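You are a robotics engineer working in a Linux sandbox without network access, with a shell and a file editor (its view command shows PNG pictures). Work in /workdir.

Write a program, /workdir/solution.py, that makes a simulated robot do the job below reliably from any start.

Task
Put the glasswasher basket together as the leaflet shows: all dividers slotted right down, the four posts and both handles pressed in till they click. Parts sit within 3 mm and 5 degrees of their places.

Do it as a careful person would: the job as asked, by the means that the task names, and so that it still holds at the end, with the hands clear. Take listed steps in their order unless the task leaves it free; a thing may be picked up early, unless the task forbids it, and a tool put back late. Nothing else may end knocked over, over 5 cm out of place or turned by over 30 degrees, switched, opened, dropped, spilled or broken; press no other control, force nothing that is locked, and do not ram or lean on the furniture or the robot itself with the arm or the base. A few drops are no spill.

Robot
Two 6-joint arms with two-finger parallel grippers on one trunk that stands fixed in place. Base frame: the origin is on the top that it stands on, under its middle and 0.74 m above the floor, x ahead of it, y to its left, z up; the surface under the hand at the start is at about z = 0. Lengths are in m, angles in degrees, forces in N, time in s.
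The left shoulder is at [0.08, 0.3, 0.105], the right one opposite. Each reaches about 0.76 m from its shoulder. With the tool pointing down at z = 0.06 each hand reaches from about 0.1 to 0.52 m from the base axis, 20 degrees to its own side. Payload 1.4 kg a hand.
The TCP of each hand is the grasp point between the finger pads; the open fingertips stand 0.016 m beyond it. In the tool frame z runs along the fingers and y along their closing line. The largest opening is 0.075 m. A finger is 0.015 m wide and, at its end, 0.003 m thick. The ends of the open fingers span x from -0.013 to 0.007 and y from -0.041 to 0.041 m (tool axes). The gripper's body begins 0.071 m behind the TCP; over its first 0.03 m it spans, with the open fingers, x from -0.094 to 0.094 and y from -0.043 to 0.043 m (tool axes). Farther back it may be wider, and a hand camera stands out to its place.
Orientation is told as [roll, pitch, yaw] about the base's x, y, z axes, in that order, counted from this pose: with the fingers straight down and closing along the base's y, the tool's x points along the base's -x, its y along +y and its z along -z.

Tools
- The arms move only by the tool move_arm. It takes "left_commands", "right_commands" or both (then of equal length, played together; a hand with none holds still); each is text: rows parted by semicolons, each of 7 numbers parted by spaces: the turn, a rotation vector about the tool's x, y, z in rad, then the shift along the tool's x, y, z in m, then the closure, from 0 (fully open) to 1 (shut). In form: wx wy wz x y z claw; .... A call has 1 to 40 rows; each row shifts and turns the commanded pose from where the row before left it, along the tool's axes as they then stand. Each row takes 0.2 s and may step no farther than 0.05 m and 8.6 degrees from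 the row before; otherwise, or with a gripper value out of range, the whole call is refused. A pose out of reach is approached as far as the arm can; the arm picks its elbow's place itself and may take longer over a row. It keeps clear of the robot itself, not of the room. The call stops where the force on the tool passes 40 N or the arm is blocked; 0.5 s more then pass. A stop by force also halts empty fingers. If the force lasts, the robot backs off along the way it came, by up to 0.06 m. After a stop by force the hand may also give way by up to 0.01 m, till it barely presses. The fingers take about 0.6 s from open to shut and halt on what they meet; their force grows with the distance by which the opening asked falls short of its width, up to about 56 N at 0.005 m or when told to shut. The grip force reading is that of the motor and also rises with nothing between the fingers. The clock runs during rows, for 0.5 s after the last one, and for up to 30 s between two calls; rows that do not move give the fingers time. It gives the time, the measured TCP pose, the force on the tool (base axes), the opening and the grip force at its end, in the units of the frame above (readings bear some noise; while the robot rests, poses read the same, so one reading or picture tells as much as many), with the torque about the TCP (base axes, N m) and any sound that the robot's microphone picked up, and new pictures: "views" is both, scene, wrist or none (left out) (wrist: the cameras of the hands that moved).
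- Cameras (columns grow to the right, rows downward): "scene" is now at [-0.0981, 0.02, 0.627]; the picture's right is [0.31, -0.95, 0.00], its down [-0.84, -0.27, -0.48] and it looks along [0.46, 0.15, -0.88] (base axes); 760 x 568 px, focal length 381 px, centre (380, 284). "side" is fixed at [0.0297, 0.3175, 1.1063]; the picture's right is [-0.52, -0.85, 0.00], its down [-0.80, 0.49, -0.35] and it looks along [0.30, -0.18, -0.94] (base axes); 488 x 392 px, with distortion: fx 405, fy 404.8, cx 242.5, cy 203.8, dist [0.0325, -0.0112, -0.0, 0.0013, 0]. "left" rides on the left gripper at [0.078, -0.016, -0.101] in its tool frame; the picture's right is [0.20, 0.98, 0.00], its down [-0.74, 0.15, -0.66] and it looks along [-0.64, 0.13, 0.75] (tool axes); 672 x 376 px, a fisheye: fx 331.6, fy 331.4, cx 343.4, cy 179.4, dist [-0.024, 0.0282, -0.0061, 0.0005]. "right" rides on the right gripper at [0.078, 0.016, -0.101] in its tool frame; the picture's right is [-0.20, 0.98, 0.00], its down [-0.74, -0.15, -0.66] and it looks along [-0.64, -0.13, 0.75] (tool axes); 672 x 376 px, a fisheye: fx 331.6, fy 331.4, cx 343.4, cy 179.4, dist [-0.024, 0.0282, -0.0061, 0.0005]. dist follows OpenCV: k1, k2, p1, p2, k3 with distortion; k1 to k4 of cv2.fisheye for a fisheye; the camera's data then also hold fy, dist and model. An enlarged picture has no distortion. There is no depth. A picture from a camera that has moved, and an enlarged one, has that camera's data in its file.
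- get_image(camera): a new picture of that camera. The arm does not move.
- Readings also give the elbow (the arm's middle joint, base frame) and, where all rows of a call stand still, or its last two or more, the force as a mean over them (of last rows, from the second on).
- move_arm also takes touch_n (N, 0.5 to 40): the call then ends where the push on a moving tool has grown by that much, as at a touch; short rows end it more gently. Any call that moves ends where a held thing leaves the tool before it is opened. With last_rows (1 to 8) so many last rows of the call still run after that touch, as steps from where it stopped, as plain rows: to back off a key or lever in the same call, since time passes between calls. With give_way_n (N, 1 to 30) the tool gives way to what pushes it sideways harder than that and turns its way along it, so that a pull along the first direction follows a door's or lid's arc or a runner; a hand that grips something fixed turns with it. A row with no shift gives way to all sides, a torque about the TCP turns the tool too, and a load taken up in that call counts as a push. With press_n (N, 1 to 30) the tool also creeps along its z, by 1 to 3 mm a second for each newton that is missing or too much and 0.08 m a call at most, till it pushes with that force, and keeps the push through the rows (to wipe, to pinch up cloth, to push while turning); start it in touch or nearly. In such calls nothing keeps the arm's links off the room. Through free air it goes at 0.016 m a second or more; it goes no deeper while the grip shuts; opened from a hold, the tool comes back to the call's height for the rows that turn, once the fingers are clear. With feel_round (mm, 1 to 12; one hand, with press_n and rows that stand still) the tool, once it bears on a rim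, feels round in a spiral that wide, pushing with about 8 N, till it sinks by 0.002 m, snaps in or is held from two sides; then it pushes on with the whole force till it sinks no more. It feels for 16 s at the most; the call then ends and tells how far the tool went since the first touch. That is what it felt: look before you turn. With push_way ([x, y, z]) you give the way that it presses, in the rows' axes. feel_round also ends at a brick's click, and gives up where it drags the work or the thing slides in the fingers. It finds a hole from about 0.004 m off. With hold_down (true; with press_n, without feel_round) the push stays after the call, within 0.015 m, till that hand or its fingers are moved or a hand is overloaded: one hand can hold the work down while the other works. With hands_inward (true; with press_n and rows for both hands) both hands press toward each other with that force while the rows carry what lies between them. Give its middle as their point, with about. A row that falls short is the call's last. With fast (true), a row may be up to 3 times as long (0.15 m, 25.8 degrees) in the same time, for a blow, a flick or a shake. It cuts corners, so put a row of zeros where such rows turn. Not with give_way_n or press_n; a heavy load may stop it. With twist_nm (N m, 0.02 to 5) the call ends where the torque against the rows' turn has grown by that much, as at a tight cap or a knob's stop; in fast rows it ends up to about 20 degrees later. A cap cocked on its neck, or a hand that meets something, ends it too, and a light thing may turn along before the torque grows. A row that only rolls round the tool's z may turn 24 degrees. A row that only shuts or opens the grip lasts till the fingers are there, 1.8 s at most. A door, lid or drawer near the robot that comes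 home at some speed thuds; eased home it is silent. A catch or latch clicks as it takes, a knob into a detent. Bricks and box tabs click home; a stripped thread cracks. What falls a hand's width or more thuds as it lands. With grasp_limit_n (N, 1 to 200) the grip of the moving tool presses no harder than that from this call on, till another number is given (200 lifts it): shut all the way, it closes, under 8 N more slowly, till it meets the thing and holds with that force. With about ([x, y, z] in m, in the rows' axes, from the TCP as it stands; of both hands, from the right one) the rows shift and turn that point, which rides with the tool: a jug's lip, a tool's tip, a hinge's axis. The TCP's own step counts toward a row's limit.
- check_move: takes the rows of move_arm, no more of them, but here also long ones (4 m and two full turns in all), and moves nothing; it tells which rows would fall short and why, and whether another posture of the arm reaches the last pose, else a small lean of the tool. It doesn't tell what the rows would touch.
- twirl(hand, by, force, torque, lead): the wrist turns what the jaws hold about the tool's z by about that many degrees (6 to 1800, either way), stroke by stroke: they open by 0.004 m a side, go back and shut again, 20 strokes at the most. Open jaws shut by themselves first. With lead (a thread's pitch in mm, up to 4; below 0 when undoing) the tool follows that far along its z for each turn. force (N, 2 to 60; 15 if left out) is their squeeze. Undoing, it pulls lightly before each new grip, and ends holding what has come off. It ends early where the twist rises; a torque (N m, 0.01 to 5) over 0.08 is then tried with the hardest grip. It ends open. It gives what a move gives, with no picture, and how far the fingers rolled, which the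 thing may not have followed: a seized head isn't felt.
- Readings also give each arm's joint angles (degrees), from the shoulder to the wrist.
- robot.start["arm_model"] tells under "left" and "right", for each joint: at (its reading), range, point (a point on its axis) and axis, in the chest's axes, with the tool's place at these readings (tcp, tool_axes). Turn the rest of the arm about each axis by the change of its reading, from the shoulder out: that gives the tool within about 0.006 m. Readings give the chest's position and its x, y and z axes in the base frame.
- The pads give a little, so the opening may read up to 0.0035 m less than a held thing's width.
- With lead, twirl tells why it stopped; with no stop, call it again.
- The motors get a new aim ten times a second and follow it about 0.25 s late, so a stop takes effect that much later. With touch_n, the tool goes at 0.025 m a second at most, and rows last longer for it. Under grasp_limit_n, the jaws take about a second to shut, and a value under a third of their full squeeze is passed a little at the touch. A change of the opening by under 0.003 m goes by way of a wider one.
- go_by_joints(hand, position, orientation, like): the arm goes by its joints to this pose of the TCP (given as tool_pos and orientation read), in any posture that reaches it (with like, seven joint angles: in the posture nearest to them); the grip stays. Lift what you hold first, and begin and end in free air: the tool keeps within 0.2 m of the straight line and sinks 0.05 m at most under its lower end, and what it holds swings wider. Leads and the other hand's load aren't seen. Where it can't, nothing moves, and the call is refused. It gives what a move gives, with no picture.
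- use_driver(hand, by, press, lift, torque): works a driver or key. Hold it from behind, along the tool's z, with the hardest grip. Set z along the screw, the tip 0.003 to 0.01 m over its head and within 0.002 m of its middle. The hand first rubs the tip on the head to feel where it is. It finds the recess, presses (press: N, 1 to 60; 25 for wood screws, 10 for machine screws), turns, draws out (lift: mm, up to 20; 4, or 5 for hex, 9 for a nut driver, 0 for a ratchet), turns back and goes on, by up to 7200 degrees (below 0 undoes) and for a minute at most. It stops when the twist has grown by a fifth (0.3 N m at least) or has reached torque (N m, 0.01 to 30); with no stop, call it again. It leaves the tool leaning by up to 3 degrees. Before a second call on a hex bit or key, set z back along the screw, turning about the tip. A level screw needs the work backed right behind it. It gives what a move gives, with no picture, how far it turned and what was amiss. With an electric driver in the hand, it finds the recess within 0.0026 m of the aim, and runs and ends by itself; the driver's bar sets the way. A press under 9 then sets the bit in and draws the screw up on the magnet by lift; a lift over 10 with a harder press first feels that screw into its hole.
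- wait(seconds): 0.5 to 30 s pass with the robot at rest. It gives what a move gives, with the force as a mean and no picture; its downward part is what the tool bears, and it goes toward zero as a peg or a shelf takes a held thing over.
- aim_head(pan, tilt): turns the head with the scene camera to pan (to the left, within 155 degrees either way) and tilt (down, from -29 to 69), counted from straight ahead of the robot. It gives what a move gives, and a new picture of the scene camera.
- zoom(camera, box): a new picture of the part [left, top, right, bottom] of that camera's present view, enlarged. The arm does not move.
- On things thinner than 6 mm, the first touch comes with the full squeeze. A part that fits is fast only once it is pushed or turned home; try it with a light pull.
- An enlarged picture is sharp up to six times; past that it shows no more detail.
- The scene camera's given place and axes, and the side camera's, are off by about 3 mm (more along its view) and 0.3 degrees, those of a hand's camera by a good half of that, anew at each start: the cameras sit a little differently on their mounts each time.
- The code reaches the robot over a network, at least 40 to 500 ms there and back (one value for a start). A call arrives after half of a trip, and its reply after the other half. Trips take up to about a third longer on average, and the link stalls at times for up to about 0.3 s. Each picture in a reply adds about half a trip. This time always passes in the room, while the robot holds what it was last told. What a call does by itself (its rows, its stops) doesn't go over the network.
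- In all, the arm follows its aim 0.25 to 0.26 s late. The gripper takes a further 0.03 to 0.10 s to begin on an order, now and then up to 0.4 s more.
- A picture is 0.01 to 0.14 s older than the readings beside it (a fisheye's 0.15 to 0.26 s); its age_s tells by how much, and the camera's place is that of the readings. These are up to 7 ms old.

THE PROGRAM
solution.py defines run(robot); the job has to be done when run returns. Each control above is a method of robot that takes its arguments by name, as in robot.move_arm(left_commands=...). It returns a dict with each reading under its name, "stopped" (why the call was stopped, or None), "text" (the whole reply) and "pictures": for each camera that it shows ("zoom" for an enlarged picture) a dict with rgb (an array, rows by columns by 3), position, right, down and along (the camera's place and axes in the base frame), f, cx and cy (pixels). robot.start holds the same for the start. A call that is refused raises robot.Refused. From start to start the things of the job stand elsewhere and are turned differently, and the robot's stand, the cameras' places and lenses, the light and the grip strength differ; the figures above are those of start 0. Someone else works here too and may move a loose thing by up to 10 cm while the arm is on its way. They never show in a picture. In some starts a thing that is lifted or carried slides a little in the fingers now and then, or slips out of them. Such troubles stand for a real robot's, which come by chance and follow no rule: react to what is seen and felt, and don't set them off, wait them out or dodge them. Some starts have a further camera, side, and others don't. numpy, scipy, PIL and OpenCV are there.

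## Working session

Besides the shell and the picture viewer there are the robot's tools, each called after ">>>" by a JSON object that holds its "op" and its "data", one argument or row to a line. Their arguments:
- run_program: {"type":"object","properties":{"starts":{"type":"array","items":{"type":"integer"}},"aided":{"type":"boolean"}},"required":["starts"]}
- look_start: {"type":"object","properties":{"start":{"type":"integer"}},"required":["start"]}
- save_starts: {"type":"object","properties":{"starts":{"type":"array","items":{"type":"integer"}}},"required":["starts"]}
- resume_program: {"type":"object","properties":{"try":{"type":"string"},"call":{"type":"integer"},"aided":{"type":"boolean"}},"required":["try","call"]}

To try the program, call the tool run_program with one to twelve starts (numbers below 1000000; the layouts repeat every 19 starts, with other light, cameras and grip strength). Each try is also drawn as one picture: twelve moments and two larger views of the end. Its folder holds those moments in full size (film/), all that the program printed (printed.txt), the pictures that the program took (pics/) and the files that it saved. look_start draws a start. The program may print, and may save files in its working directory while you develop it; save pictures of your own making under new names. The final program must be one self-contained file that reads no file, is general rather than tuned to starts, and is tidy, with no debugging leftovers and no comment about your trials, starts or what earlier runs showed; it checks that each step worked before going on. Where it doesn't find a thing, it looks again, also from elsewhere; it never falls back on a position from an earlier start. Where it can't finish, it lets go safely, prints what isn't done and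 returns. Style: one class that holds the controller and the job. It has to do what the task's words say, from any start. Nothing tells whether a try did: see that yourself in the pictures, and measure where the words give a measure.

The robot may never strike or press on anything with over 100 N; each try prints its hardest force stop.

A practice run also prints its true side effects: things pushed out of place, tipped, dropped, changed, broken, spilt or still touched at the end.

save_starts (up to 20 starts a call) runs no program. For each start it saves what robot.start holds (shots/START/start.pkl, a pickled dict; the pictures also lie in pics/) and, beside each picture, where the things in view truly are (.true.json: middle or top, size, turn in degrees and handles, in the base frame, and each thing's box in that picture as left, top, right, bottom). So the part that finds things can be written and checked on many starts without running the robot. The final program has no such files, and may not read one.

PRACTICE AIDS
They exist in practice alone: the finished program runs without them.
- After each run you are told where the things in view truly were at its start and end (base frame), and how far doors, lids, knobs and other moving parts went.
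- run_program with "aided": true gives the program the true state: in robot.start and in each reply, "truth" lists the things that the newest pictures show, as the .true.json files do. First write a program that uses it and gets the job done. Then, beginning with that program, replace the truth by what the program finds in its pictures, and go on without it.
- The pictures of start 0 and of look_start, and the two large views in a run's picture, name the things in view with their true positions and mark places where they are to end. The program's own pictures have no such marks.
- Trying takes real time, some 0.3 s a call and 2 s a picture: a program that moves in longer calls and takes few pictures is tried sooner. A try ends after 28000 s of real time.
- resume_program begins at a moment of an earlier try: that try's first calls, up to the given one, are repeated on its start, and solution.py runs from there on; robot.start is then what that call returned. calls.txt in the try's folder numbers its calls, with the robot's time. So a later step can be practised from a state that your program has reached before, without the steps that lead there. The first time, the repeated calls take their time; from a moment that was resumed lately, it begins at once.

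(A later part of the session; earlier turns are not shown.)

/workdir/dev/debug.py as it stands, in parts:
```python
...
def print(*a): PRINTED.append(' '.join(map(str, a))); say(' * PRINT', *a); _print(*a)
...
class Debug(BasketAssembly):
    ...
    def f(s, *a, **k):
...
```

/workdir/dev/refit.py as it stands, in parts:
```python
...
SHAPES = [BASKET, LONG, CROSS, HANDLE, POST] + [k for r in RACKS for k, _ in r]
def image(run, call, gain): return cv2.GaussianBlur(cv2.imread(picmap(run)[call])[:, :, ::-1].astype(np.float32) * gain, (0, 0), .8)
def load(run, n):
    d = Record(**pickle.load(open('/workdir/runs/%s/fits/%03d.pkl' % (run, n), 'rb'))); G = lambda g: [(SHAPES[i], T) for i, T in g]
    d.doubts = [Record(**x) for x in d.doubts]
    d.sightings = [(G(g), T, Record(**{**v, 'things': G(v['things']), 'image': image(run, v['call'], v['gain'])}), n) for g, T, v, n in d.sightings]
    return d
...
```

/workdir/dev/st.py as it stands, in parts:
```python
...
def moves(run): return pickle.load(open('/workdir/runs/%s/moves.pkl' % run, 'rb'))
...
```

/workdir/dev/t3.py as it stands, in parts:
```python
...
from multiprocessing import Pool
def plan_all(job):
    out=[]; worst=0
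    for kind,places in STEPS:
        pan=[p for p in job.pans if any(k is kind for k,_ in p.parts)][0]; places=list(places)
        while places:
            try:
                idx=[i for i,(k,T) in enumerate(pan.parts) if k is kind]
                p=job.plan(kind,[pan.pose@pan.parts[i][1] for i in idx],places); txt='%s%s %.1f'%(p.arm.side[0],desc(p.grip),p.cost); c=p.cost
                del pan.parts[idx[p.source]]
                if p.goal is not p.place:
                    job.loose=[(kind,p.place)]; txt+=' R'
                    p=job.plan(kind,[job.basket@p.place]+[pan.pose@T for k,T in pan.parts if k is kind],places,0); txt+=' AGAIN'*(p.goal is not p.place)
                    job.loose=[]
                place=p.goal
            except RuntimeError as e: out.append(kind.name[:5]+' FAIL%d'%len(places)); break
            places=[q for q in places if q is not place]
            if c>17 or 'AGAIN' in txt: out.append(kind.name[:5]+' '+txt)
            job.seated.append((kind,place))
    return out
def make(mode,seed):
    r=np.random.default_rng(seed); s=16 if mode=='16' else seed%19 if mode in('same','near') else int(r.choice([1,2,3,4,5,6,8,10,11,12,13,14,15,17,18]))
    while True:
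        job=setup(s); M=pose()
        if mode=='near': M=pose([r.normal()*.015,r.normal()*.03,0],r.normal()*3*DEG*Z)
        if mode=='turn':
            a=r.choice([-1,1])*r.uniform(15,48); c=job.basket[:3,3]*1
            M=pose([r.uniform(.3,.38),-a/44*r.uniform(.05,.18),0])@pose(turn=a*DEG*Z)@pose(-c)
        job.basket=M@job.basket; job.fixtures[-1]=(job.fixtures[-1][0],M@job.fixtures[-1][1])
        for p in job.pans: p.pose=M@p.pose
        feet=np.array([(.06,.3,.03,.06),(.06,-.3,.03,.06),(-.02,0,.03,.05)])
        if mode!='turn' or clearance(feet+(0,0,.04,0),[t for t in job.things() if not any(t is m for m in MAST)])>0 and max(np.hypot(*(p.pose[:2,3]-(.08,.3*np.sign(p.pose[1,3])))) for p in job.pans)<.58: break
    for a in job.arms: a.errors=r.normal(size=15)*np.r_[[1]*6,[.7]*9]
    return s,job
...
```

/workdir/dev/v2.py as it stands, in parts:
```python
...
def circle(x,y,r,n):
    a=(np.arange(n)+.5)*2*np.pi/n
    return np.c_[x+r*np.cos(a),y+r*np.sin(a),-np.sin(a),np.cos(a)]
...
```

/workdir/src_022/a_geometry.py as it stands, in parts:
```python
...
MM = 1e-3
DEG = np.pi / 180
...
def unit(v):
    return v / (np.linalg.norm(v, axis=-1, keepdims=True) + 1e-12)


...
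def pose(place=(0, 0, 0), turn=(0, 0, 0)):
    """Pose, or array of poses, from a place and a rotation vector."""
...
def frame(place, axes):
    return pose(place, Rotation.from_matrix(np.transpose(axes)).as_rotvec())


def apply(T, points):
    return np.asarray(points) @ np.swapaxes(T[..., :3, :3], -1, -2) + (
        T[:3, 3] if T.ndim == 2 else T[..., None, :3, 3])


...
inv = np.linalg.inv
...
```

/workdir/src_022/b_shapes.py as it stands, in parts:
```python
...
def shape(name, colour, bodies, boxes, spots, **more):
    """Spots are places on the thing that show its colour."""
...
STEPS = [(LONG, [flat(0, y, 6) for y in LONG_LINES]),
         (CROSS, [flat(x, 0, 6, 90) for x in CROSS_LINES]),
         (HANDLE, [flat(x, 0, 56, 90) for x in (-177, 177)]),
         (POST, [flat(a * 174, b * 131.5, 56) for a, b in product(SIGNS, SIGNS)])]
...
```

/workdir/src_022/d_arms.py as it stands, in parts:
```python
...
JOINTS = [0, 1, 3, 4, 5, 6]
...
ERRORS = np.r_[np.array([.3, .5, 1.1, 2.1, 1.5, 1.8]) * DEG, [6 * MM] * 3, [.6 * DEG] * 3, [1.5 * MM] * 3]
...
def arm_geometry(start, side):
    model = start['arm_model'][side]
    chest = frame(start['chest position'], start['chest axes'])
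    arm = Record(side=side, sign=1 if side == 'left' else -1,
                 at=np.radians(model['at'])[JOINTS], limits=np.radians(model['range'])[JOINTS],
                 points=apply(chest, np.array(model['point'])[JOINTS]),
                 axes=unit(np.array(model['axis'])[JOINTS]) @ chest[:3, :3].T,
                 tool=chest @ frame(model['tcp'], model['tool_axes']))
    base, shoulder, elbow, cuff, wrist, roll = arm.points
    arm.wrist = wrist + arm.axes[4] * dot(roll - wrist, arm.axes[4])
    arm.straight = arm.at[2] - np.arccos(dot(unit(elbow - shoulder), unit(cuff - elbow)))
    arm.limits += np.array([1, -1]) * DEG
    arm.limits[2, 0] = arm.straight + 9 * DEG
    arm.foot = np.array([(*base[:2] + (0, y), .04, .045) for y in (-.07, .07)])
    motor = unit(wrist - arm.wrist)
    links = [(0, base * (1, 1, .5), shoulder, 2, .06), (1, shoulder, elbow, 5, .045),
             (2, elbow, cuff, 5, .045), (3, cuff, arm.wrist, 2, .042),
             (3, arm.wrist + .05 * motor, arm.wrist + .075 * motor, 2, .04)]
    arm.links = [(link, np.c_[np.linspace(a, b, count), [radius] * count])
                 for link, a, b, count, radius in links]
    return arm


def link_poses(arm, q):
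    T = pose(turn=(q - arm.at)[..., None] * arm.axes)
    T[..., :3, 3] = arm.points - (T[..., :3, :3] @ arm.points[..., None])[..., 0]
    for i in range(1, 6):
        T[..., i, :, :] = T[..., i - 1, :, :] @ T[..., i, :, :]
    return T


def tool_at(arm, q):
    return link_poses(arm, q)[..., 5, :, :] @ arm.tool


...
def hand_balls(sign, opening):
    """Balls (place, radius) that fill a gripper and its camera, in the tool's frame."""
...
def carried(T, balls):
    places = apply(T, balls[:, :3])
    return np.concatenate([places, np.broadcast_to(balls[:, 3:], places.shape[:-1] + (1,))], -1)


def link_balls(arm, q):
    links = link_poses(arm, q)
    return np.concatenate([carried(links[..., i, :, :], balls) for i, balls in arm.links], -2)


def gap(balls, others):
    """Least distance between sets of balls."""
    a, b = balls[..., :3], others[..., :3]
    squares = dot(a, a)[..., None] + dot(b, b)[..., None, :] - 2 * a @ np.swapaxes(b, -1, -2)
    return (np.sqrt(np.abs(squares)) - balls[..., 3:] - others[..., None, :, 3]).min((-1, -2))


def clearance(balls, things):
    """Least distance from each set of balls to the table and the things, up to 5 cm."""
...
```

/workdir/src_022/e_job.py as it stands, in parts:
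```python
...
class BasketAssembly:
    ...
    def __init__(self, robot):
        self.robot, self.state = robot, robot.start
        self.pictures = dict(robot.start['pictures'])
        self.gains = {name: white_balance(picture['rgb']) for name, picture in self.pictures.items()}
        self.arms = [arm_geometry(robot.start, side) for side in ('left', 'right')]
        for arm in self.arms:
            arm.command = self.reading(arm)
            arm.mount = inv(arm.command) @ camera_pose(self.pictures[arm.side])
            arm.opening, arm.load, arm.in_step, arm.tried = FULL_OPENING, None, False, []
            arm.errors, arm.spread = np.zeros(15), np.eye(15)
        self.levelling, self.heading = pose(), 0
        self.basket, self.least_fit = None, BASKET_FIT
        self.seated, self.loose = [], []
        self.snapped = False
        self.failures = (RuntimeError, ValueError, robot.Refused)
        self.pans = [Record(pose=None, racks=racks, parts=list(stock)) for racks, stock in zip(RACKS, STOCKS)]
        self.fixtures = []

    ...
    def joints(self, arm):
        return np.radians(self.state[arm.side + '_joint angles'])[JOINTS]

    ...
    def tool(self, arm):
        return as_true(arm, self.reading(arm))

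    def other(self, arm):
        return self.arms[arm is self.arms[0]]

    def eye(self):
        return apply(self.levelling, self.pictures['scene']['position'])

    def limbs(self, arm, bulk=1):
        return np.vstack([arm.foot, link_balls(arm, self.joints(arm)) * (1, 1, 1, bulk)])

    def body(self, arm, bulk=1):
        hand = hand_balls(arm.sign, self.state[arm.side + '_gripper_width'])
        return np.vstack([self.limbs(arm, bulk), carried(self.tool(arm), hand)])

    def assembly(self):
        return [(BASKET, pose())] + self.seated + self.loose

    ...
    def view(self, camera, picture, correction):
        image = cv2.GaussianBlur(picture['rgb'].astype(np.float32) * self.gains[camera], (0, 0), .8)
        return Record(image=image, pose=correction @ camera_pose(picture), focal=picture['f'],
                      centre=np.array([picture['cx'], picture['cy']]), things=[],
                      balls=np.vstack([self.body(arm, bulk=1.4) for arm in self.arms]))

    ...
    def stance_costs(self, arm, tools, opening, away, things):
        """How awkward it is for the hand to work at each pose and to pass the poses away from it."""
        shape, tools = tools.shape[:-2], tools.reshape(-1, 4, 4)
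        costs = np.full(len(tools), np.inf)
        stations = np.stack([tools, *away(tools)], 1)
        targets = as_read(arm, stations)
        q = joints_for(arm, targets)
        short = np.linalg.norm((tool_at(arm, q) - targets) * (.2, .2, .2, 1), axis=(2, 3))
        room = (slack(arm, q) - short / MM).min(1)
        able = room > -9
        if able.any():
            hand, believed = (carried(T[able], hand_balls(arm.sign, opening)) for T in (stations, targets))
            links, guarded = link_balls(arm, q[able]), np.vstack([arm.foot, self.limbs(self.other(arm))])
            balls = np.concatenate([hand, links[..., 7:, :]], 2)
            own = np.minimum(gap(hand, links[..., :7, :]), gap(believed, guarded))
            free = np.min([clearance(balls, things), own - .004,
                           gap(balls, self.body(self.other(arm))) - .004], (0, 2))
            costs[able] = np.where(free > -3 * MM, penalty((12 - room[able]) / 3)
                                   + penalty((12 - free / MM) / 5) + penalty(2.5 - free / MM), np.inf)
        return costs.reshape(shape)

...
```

View /tmp/m.png

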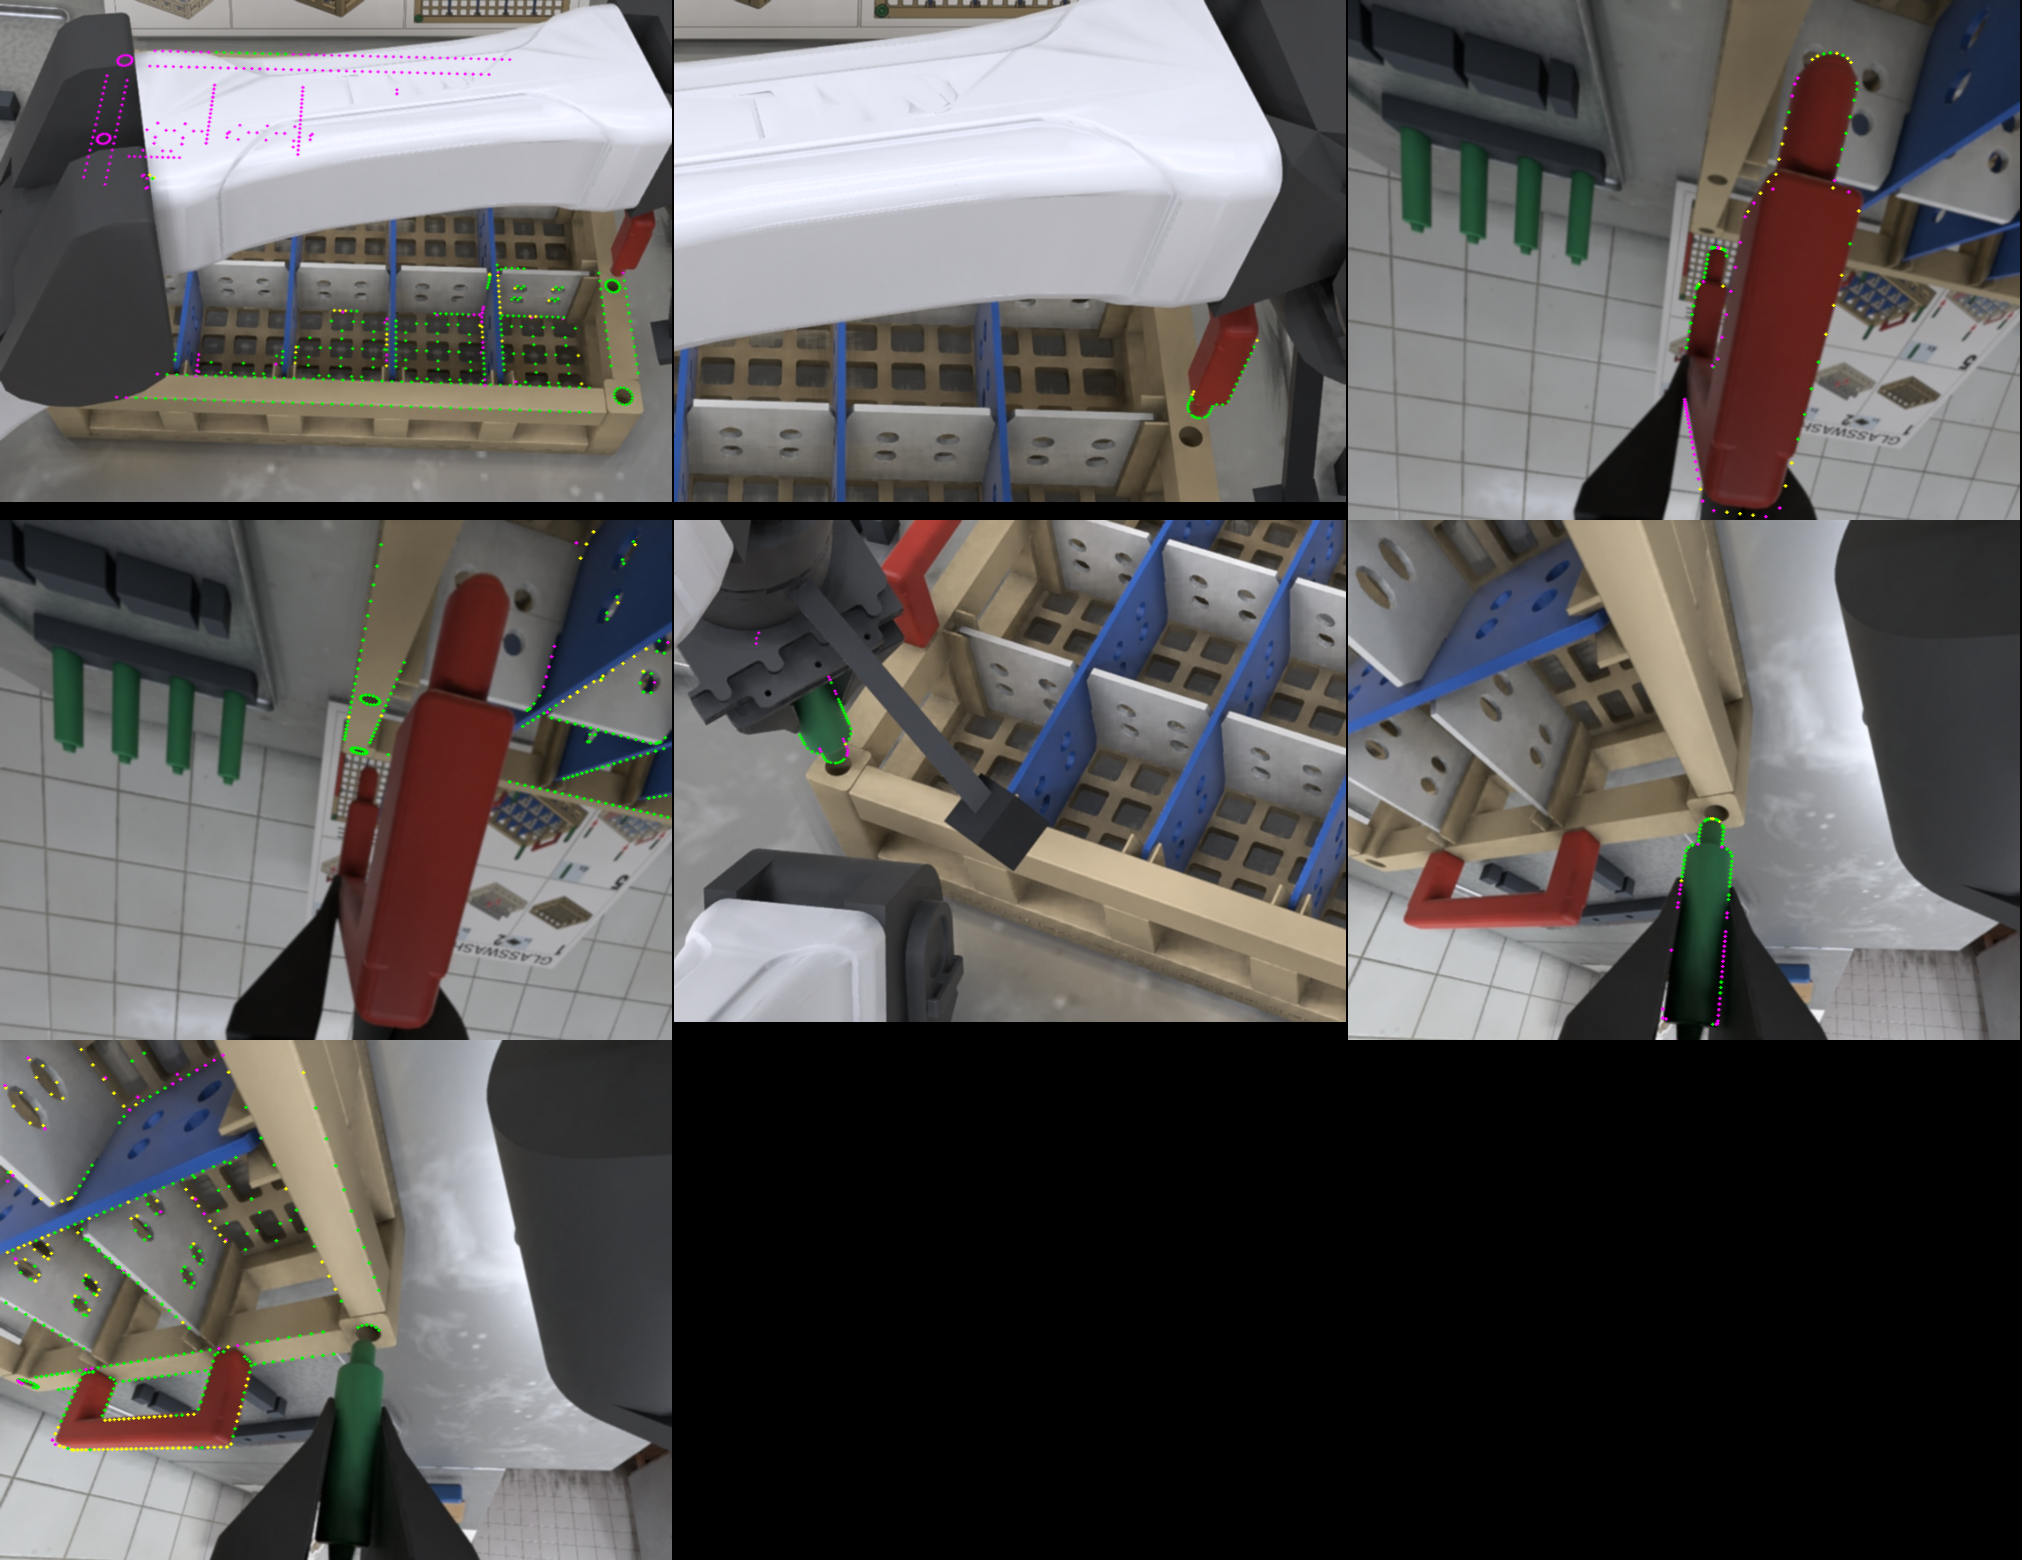

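```bash
cd /workdir/dev && cat > links.py <<'EOF'
from refit import *
PLACES=[p for _,ps in STEPS for p in ps]
class U(pickle.Unpickler):
    def persistent_load(s,n): return (SHAPES+PLACES)[int(n)]
rows=[]
for run,n,k in [('030_start9514',106,0),('030_start9500',154,1),('030_start9514',60,0),('030_start7614',105,0)]:
    d=load(run,n); v=d.sightings[k][2]
    st=sorted(glob.glob('/workdir/runs/%s/fits/state*.pkl'%run)); f=min(st,key=lambda f:abs(int(f[-8:-4])-v.call))
    S=U(open(f,'rb')).load(); mv=[m for m in pickle.load(open('/workdir/runs/%s/moves.pkl'%run,'rb')) if m[0]<=v.call][-1][3]
    im=np.uint8(np.clip(v.image[:,:,::-1],0,255)).copy(); im=cv2.copyMakeBorder(im,150,150,150,150,0)
    for arm in S['arms']:
        q=np.radians(mv[arm.side+'_joint angles'])[JOINTS]; e=arm.errors*ERRORS
        for balls,c in ((link_balls(arm,q),(0,0,255)),(carried(pose(e[6:9],e[9:12]),link_balls(arm,q+e[:6])),(0,255,0))):
            for b in balls:
                loc=apply(inv(v.pose),b[:3]); 
                if np.linalg.norm(loc)<b[3]*1.05: continue
                w=unit(loc); a=unit(np.cross(w,[.3,.5,.1])); bb=np.cross(w,a); s=b[3]/np.linalg.norm(loc); t=np.linspace(0,6.283,90)[:,None]
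                ray=w*np.sqrt(1-s*s)+s*(a*np.cos(t)+bb*np.sin(t)); ray=ray[ray[:,2]>.1]
                for p in ray[:,:2]/ray[:,2:]*v.focal+v.centre+150: cv2.circle(im,(int(p[0]),int(p[1])),2,c,-1)
    rows.append(cv2.copyMakeBorder(cv2.resize(im,None,fx=900/im.shape[1],fy=900/im.shape[1]),0,700,0,0,0)[:760])
cv2.imwrite('/tmp/m.png',np.vstack([np.hstack(rows[:2]),np.hstack(rows[2:])]))
EOF
OMP_NUM_THREADS=1 python3 links.py
```

```text
(no output)
```

View /tmp/m.png

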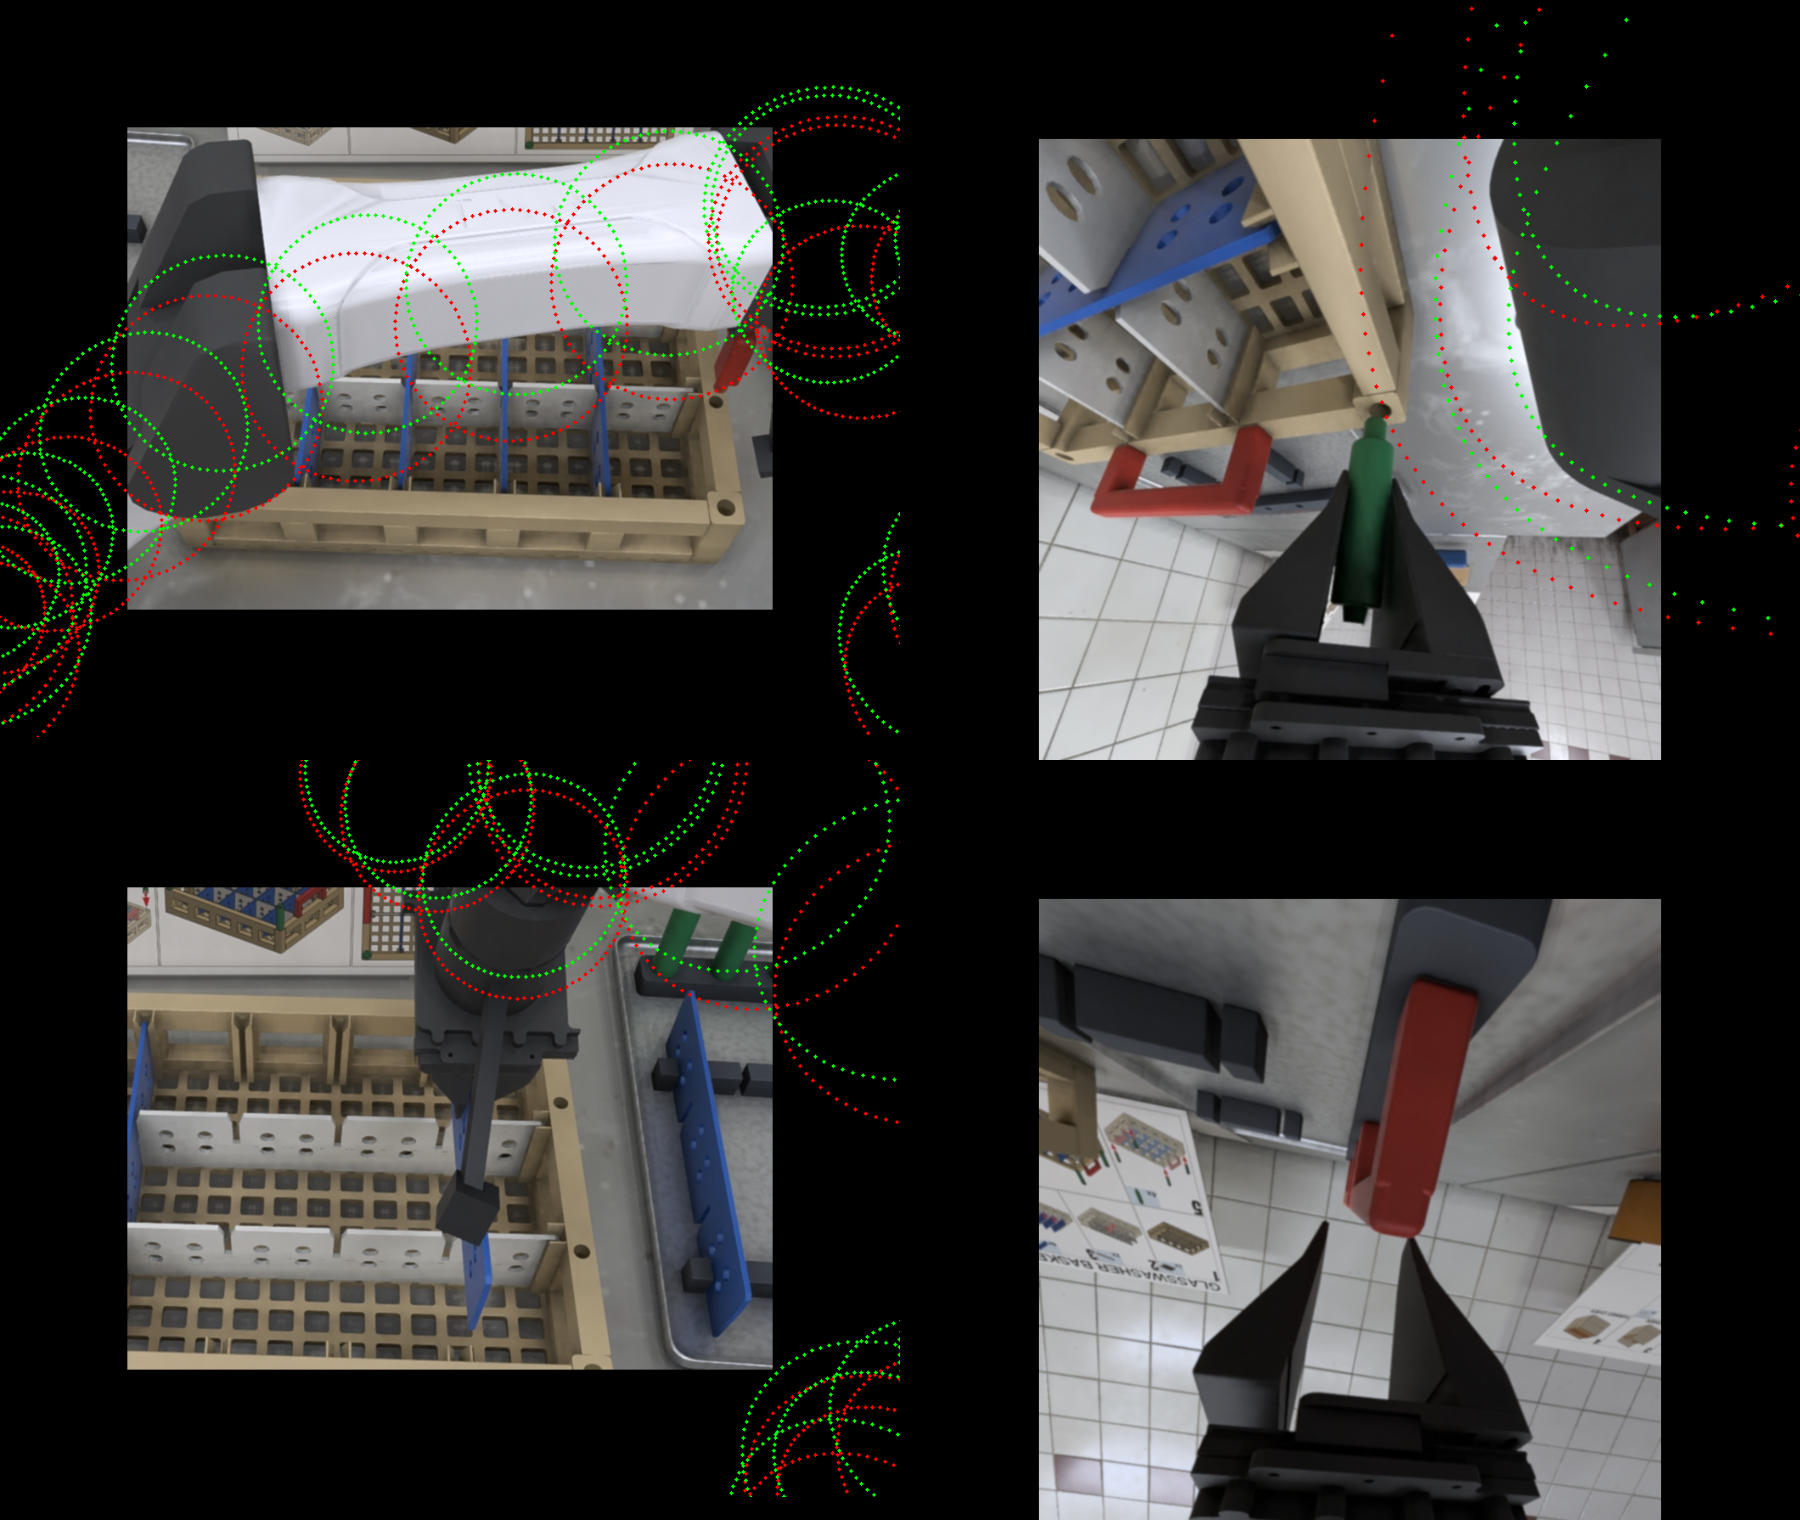

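```bash
cd /workdir/dev && cat > errs.py <<'EOF'
from refit import *
PLACES=[p for _,ps in STEPS for p in ps]
class U(pickle.Unpickler):
    def persistent_load(s,n): return (SHAPES+PLACES)[int(n)]
A=[]
for run in sorted(glob.glob('/workdir/runs/%s_*'%sys.argv[1])):
    st=sorted(glob.glob(run+'/fits/state*.pkl')); S=U(open(st[-1],'rb')).load(); S0=U(open(st[0],'rb')).load()
    for arm,a0 in zip(S['arms'],S0['arms']):
        e=arm.errors*ERRORS; e0=a0.errors*ERRORS; A.append(arm.errors)
        d=(tool_at(arm,arm.at+e[:6])-arm.tool)[:3,3]/MM
        print(run[-9:],arm.side[0],np.round(e[:6]/DEG,1),np.round(e[6:9]/MM),'first',np.round(e0[6:9]/MM),'joint shift at home',np.round(d),np.round(e[9:12]/DEG,1),np.round(e[12:]/MM,1))
A=np.array(A); print(A.mean(0),A.std(0)); print(arm.at/DEG, arm.points, arm.tool[:3,3]); pickle.dump(A,open('/tmp/errs.pkl','wb'))
EOF
OMP_NUM_THREADS=1 python3 errs.py 030
```

```text
start7601 l [ 0.2  1.   1.1 -2.   0.6  3. ] [-5. -0.  2.] first [-5. -4. -1.] joint shift at home [  4.  -2. -11.] [ 0.2 -1.5 -0.5] [-2.2  1.7 -1.4]
start7601 r [ 0.1  0.6 -0.2 -2.4  0.2  1.9] [-9. -4. -1.] first [-9. -1. -3.] joint shift at home [ 7. -7. -3.] [ 0.1 -0.9 -0.3] [1.6 0.  1.4]
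start7614 l [-0.1  0.6  0.4  5.5  0.1  2. ] [19.  2. -6.] first [13.  2.  2.] joint shift at home [-24.  -0.   1.] [ 0.3 -0.7 -0.5] [-2.3  0.3 -0.6]
start7614 r [-0.2  1.   0.6  2.6 -1.5 -2.6] [12.  0. -0.] first [ 9. -2.  2.] joint shift at home [-6. 10. -5.] [-0.1 -1.1 -0.2] [1.6 0.  2.8]
start9500 l [ 0.   0.1 -0.7 -1.2 -1.5  1.1] [-10.  -1.  -6.] first [-7. -1. -2.] joint shift at home [ 8. -5.  1.] [ 0.4 -0.6  0.6] [-3.8  0.3  3.5]
start9500 r [-0.3 -0.6  0.7 -1.4 -3.6  0.8] [-3. -1. -6.] first [-4. -3. -2.] joint shift at home [3. 9. 0.] [-0.4 -0.6 -1.3] [ 1.   1.3 -0.5]
start9501 l [ 0.1  0.8  0.8 -1.5  0.8  2.9] [-7.  2. -0.] first [-6. -2. -4.] joint shift at home [ 3. -1. -9.] [ 0.3 -1.4 -0.1] [-3.   1.1  2.2]
start9501 r [ 0.3  0.8 -0.6 -2.2  0.2  2.6] [-11.  -2.   0.] first [-9.  2. -3.] joint shift at home [ 9. -7. -2.] [ 0.  -0.7 -0. ] [ 2.8 -0.4  2. ]
start9502 l [-0.2  0.4  0.3 -0.2 -2.1 -1. ] [ 3.  3. -3.] first [3. 1. 0.] joint shift at home [-0. -4. -3.] [ 0.1 -0.7  0.5] [-5.1 -0.1 -0.2]
start9502 r [ 0.1  1.2 -0.6 -3.  -0.9  2. ] [-10.  -1.   1.] first [-8.  1. -1.] joint shift at home [15.  5. -7.] [ 0.1 -1.1 -0.2] [ 3.9  2.  -2.3]
start9505 l [ 0.   0.9  0.1 -0.7 -2.2  1.6] [-4.  3. -0.] first [-7. -0. -1.] joint shift at home [ 3. -8. -5.] [ 0.2 -1.   0.1] [ 1.9 -1.3 -0.4]
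start9505 r [-0.   1.   0.9 -1.   0.8 -2.7] [-6.  2. -2.] first [-6.  0. -3.] joint shift at home [-1. -4. -8.] [-0.1 -1.6 -0.4] [1.3 0.9 2.1]
start9509 l [ 0.   0.8 -0.5  0.1 -0.9  0.1] [ 3.  1. -8.] first [-2. -0. -0.] joint shift at home [ 1. -3. -3.] [ 0.4 -1.2 -0.2] [-0.4  1.3 -2.6]
start9509 r [-0.2  0.4  0.8 -1.2 -1.6 -1.2] [ 3. -0.  1.] first [ 3. -1. -1.] joint shift at home [ 2.  2. -6.] [-0.6 -0.5 -0.8] [-1.  -0.3  1.6]
start9511 l [-0.   0.7  0.4  0.6  0.4  0.8] [ 5.  3. -2.] first [1. 0. 0.] joint shift at home [-4.  1. -5.] [ 0.2 -1.  -0.1] [ 0.5 -0.8 -0.7]
start9511 r [-0.1  0.6  0.3  0.9 -1.3 -1.2] [ 6.  0. -3.] first [-1. -0. -1.] joint shift at home [-1.  5. -4.] [ 0.1 -1.4 -0.1] [0.6 0.1 1.2]
start9514 l [-0.1  0.5  0.2  5.8  0.1  2.2] [20.  3. -6.] first [15.  1.  4.] joint shift at home [-25.  -0.   2.] [ 0.6 -0.3 -0.6] [-2.1 -0.4 -2.6]
start9514 r [-0.2  1.   0.   4.2 -1.4 -2.5] [19. -1. -3.] first [11. -3.  3.] joint shift at home [-9. 13. -2.] [-0.1 -0.9  0. ] [-0.1 -0.7 -0.7]
start9515 l [-0.1  0.2  0.9 -0.  -0.6 -0.8] [-0. -2. -1.] first [-3. -1. -1.] joint shift at home [-3. -1. -4.] [ 0.2 -0.7  0.3] [-0.6 -0.  -0.1]
start9515 r [ 0.4  1.1 -0.2 -2.6  2.4  1.9] [-18.  -2.   1.] first [-11.   2.  -4.] joint shift at home [  5. -11.  -4.] [ 0.1 -1.1  0.6] [ 0.1 -3.   1.2]
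start9516 l [-0.4  1.3  0.4  1.7 -2.5 -0.5] [16. -3. -2.] first [8. 1. 2.] joint shift at home [-9. -4. -7.] [-0.  -1.6  0.8] [-3.  -2.8  2.7]
start9516 r [ 0.1  0.7  0.4 -2.1 -0.3  1.7] [-3. -4. -0.] first [-3.  2. -2.] joint shift at home [ 8.  3. -6.] [-0.2 -0.8  0.2] [-1.4  1.1  0.5]
start9535 l [-0.3  0.4  0.5  2.4 -2.4  0.3] [ 7.  2. -2.] first [1. 3. 1.] joint shift at home [-12.  -5.  -2.] [ 0.3 -0.9  0.7] [ 0.  -0.2  1.4]
start9535 r [ 0.2  0.6  0.3 -2.1 -0.2  1.6] [-12.  -1.   1.] first [-11.   3.  -3.] joint shift at home [ 8.  3. -5.] [-0.2 -0.9  0.1] [ 0.5  1.3 -0.2]
[-0.11  1.35  0.24  0.   -0.48  0.32  0.11 -0.01 -0.31  0.14 -1.62 -0.09 -0.25  0.05  0.28] [0.64 0.79 0.45 1.17 0.88 0.96 1.75 0.37 0.45 0.43 0.56 0.83 1.42 0.81 1.14]
[ 0.54  4.64 99.56 76.6  89.42  0.63] [[ 0.06 -0.3   0.06]
 [ 0.08 -0.3   0.1 ]
 [ 0.1  -0.3   0.37]
 [ 0.35 -0.3   0.37]
 [ 0.39 -0.3   0.29]
 [ 0.35 -0.3   0.26]] [ 0.31 -0.3   0.13]
```

```bash
cd /workdir && cat > /tmp/e3.py <<'EOF'
import sys
sys.path.insert(0,'/workdir/dev'); from ed import sub
sub('src/d_arms.py',
"""    motor = unit(wrist - arm.wrist)
""","""    motor = unit(wrist - arm.wrist)
    knee = elbow + .06 * unit(np.cross(cuff - elbow, arm.axes[2]) + (cuff - elbow) / 4)
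""",
"(2, elbow, cuff, 5, .045)","(2, knee, cuff, 5, .045)",
"""def link_balls(arm, q):
    links = link_poses(arm, q)
""","""def link_balls(arm, q, truly=True):
    \"\"\"Balls that fill the arm, where it truly is or where the robot takes it to be.\"\"\"
    e = truly * arm.errors * ERRORS
    links = pose(e[6:9], e[9:12]) @ link_poses(arm, q + e[:6])
""")
s=open('/workdir/src/d_arms.py').read().replace('knee','crook'); open('/workdir/src/d_arms.py','w').write(s)
sub('src/e_job.py',
("    def limbs(self","    def assembly(self"),
"""    def body(self, arm, bulk=1):
        hand = carried(self.tool(arm), hand_balls(arm.sign, self.state[arm.side + '_gripper_width']))
        return np.vstack([arm.foot, link_balls(arm, self.joints(arm)) * (1, 1, 1, bulk), hand])

""",
"balls=np.vstack([self.body(arm, bulk=1.4) for arm in self.arms]))","balls=np.vstack([self.body(arm, 1.4 if camera == 'scene' else 1) for arm in self.arms]))",
("            hand, believed = ","            costs[able] ="),
"""            other, links = self.other(arm), link_balls(arm, q[able])
            hand, believed = (carried(T[able], hand_balls(arm.sign, opening)) for T in (stations, targets))
            guarded = np.vstack([arm.foot, other.foot, link_balls(other, self.joints(other), truly=False)])
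            balls = np.concatenate([hand, links[..., 7:, :]], 2)
            own = np.min([gap(hand, links[..., :7, :]), gap(believed, guarded), gap(balls, self.body(other))], 0)
            free = np.minimum(clearance(balls, things), own - .004).min(1)
""")
sub('dev/t3.py',"a.errors=r.normal(size=15)*np.r_[[1]*6,[.7]*9]","a.errors=ERRS[r.integers(len(ERRS))]*r.choice([1,-1],p=[.75,.25])+.3*r.normal(size=15)",
"def plan_all(job):","ERRS=pickle.load(open('/workdir/dev/errs.pkl','rb'))\ndef plan_all(job):")
EOF
cp /tmp/errs.pkl dev/errs.pkl; python3 /tmp/e3.py && ./build.sh && awk 'length>120{print FILENAME": "FNR}' src/*.py; grep -n "limbs" src/*.py dev/debug.py dev/t2.py dev/t3.py; cd dev && sed -i 's/for balls,c in ((link_balls(arm,q),(0,0,255)),(carried(pose(e\[6:9\],e\[9:12\]),link_balls(arm,q+e\[:6\])),(0,255,0))):/for balls,c in ((link_balls(arm,q),(0,255,0)),):/; s/        q=np.radians/        l=arm.links[2][1]; el,cu=l[0,:3].copy(),l[-1,:3].copy(); l[:,:3]=np.linspace(el+.06*unit(np.cross(cu-el,arm.axes[2])+(cu-el)\/4),cu,5); q=np.radians/' links.py && sed -i "s/\[('030_start9514',106,0).*\]:/[('030_start9514',106,0),('030_start7614',106,0),('030_start9501',123,0),('030_start9516',120,0)]:/" links.py && OMP_NUM_THREADS=1 python3 links.py
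```

```text
(no output)
```

View /tmp/m.png

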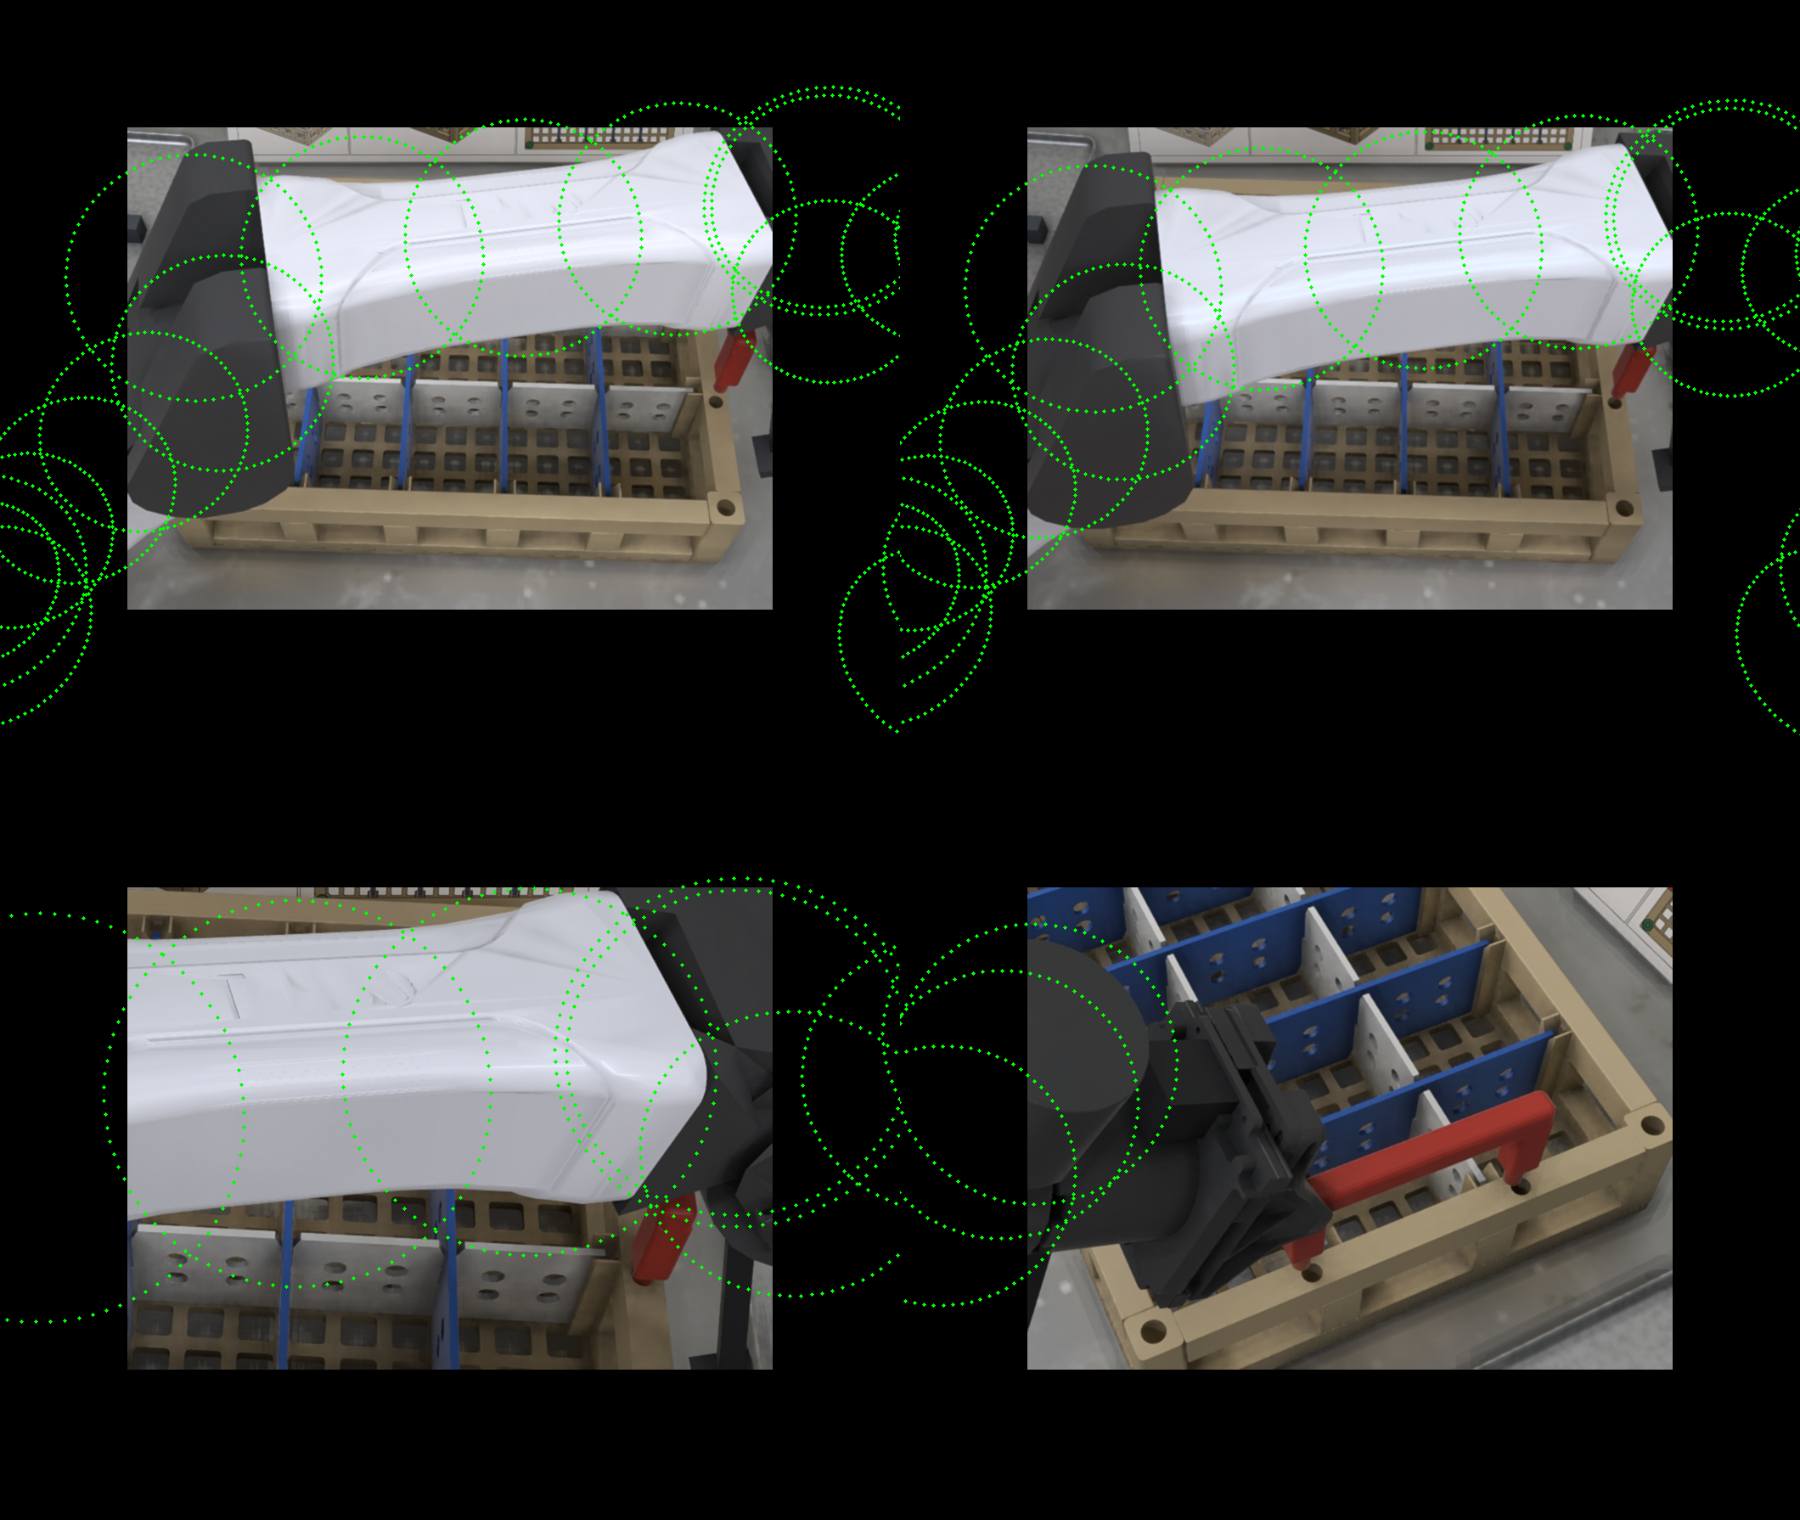

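```bash
cd /workdir && cat > /tmp/e4.py <<'EOF'
import sys
sys.path.insert(0,'/workdir/dev'); from ed import sub
sub('src/d_arms.py',
"                 tool=chest @ frame(model['tcp'], model['tool_axes']))",
"                 tool=chest @ frame(model['tcp'], model['tool_axes']), errors=np.zeros(15), spread=np.eye(15))")
sub('src/e_job.py',"            arm.errors, arm.spread = np.zeros(15), np.eye(15)\n","")
EOF
python3 /tmp/e4.py && ./build.sh && awk 'length>120{print FILENAME": "FNR}' src/*.py; cd dev && OMP_NUM_THREADS=1 timeout 570 python3 t3.py same 0 38
```

```text
failed 0 of 38
```

```bash
cd /workdir/dev && OMP_NUM_THREADS=1 timeout 575 python3 t3.py 16 0 24 v | cut -c1-250
```

```text
0 16 B(0.35,0.13,-142) H(0.65,0.35) P(0.18,-0.17) ['handl l(-56,63,63) 20.3']
1 16 B(0.35,0.13,-142) H(0.65,0.35) P(0.18,-0.17) ['handl l(-56,63,63) 17.9']
2 16 B(0.35,0.13,-142) H(0.65,0.35) P(0.18,-0.17) ['handl l(-56,63,63) 18.5']
3 16 B(0.35,0.13,-142) H(0.65,0.35) P(0.18,-0.17) ['handl l(-66,68,65) 45.4']
4 16 B(0.35,0.13,-142) H(0.65,0.35) P(0.18,-0.17) []
5 16 B(0.35,0.13,-142) H(0.65,0.35) P(0.18,-0.17) ['long  l(-80,44,40) 22.3', 'handl l(-66,68,65) 43.3']
6 16 B(0.35,0.13,-142) H(0.65,0.35) P(0.18,-0.17) ['handl l(-66,68,65) 24.2']
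7 16 B(0.35,0.13,-142) H(0.65,0.35) P(0.18,-0.17) ['handl l(-56,63,63) 26.3']
8 16 B(0.35,0.13,-142) H(0.65,0.35) P(0.18,-0.17) ['long  l(-80,44,35) 18.1', 'handl l(-60,68,65) 32.4']
9 16 B(0.35,0.13,-142) H(0.65,0.35) P(0.18,-0.17) ['handl l(-66,68,65) 27.9']
10 16 B(0.35,0.13,-142) H(0.65,0.35) P(0.18,-0.17) ['handl l(-66,68,65) 23.1']
11 16 B(0.35,0.13,-142) H(0.65,0.35) P(0.18,-0.17) []
12 16 B(0.35,0.13,-142) H(0.65,0.35) P(0.18,-0.17) ['handl l(-66,68,65) 22.0']
13 16 B(0.35,0.13,-142) H(0.65,0.35) P(0.18,-0.17) ['cross l(-85,53,10) 17.4', 'handl l(-56,63,63) 20.1']
14 16 B(0.35,0.13,-142) H(0.65,0.35) P(0.18,-0.17) ['handl l(-56,63,63) 17.0']
15 16 B(0.35,0.13,-142) H(0.65,0.35) P(0.18,-0.17) ['handl l(-60,68,65) 23.8']
16 16 B(0.35,0.13,-142) H(0.65,0.35) P(0.18,-0.17) ['handl l(-66,68,65) 22.4']
17 16 B(0.35,0.13,-142) H(0.65,0.35) P(0.18,-0.17) []
18 16 B(0.35,0.13,-142) H(0.65,0.35) P(0.18,-0.17) ['handl l(-66,68,65) 21.7']
19 16 B(0.35,0.13,-142) H(0.65,0.35) P(0.18,-0.17) ['handl l(-66,68,65) 21.7']
20 16 B(0.35,0.13,-142) H(0.65,0.35) P(0.18,-0.17) ['handl l(-66,68,65) 23.9']
21 16 B(0.35,0.13,-142) H(0.65,0.35) P(0.18,-0.17) ['handl l(-66,68,65) 28.0']
22 16 B(0.35,0.13,-142) H(0.65,0.35) P(0.18,-0.17) ['handl l(-66,68,65) 24.0']
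23 16 B(0.35,0.13,-142) H(0.65,0.35) P(0.18,-0.17) ['handl l(-66,68,65) 22.6']
failed 0 of 24
```

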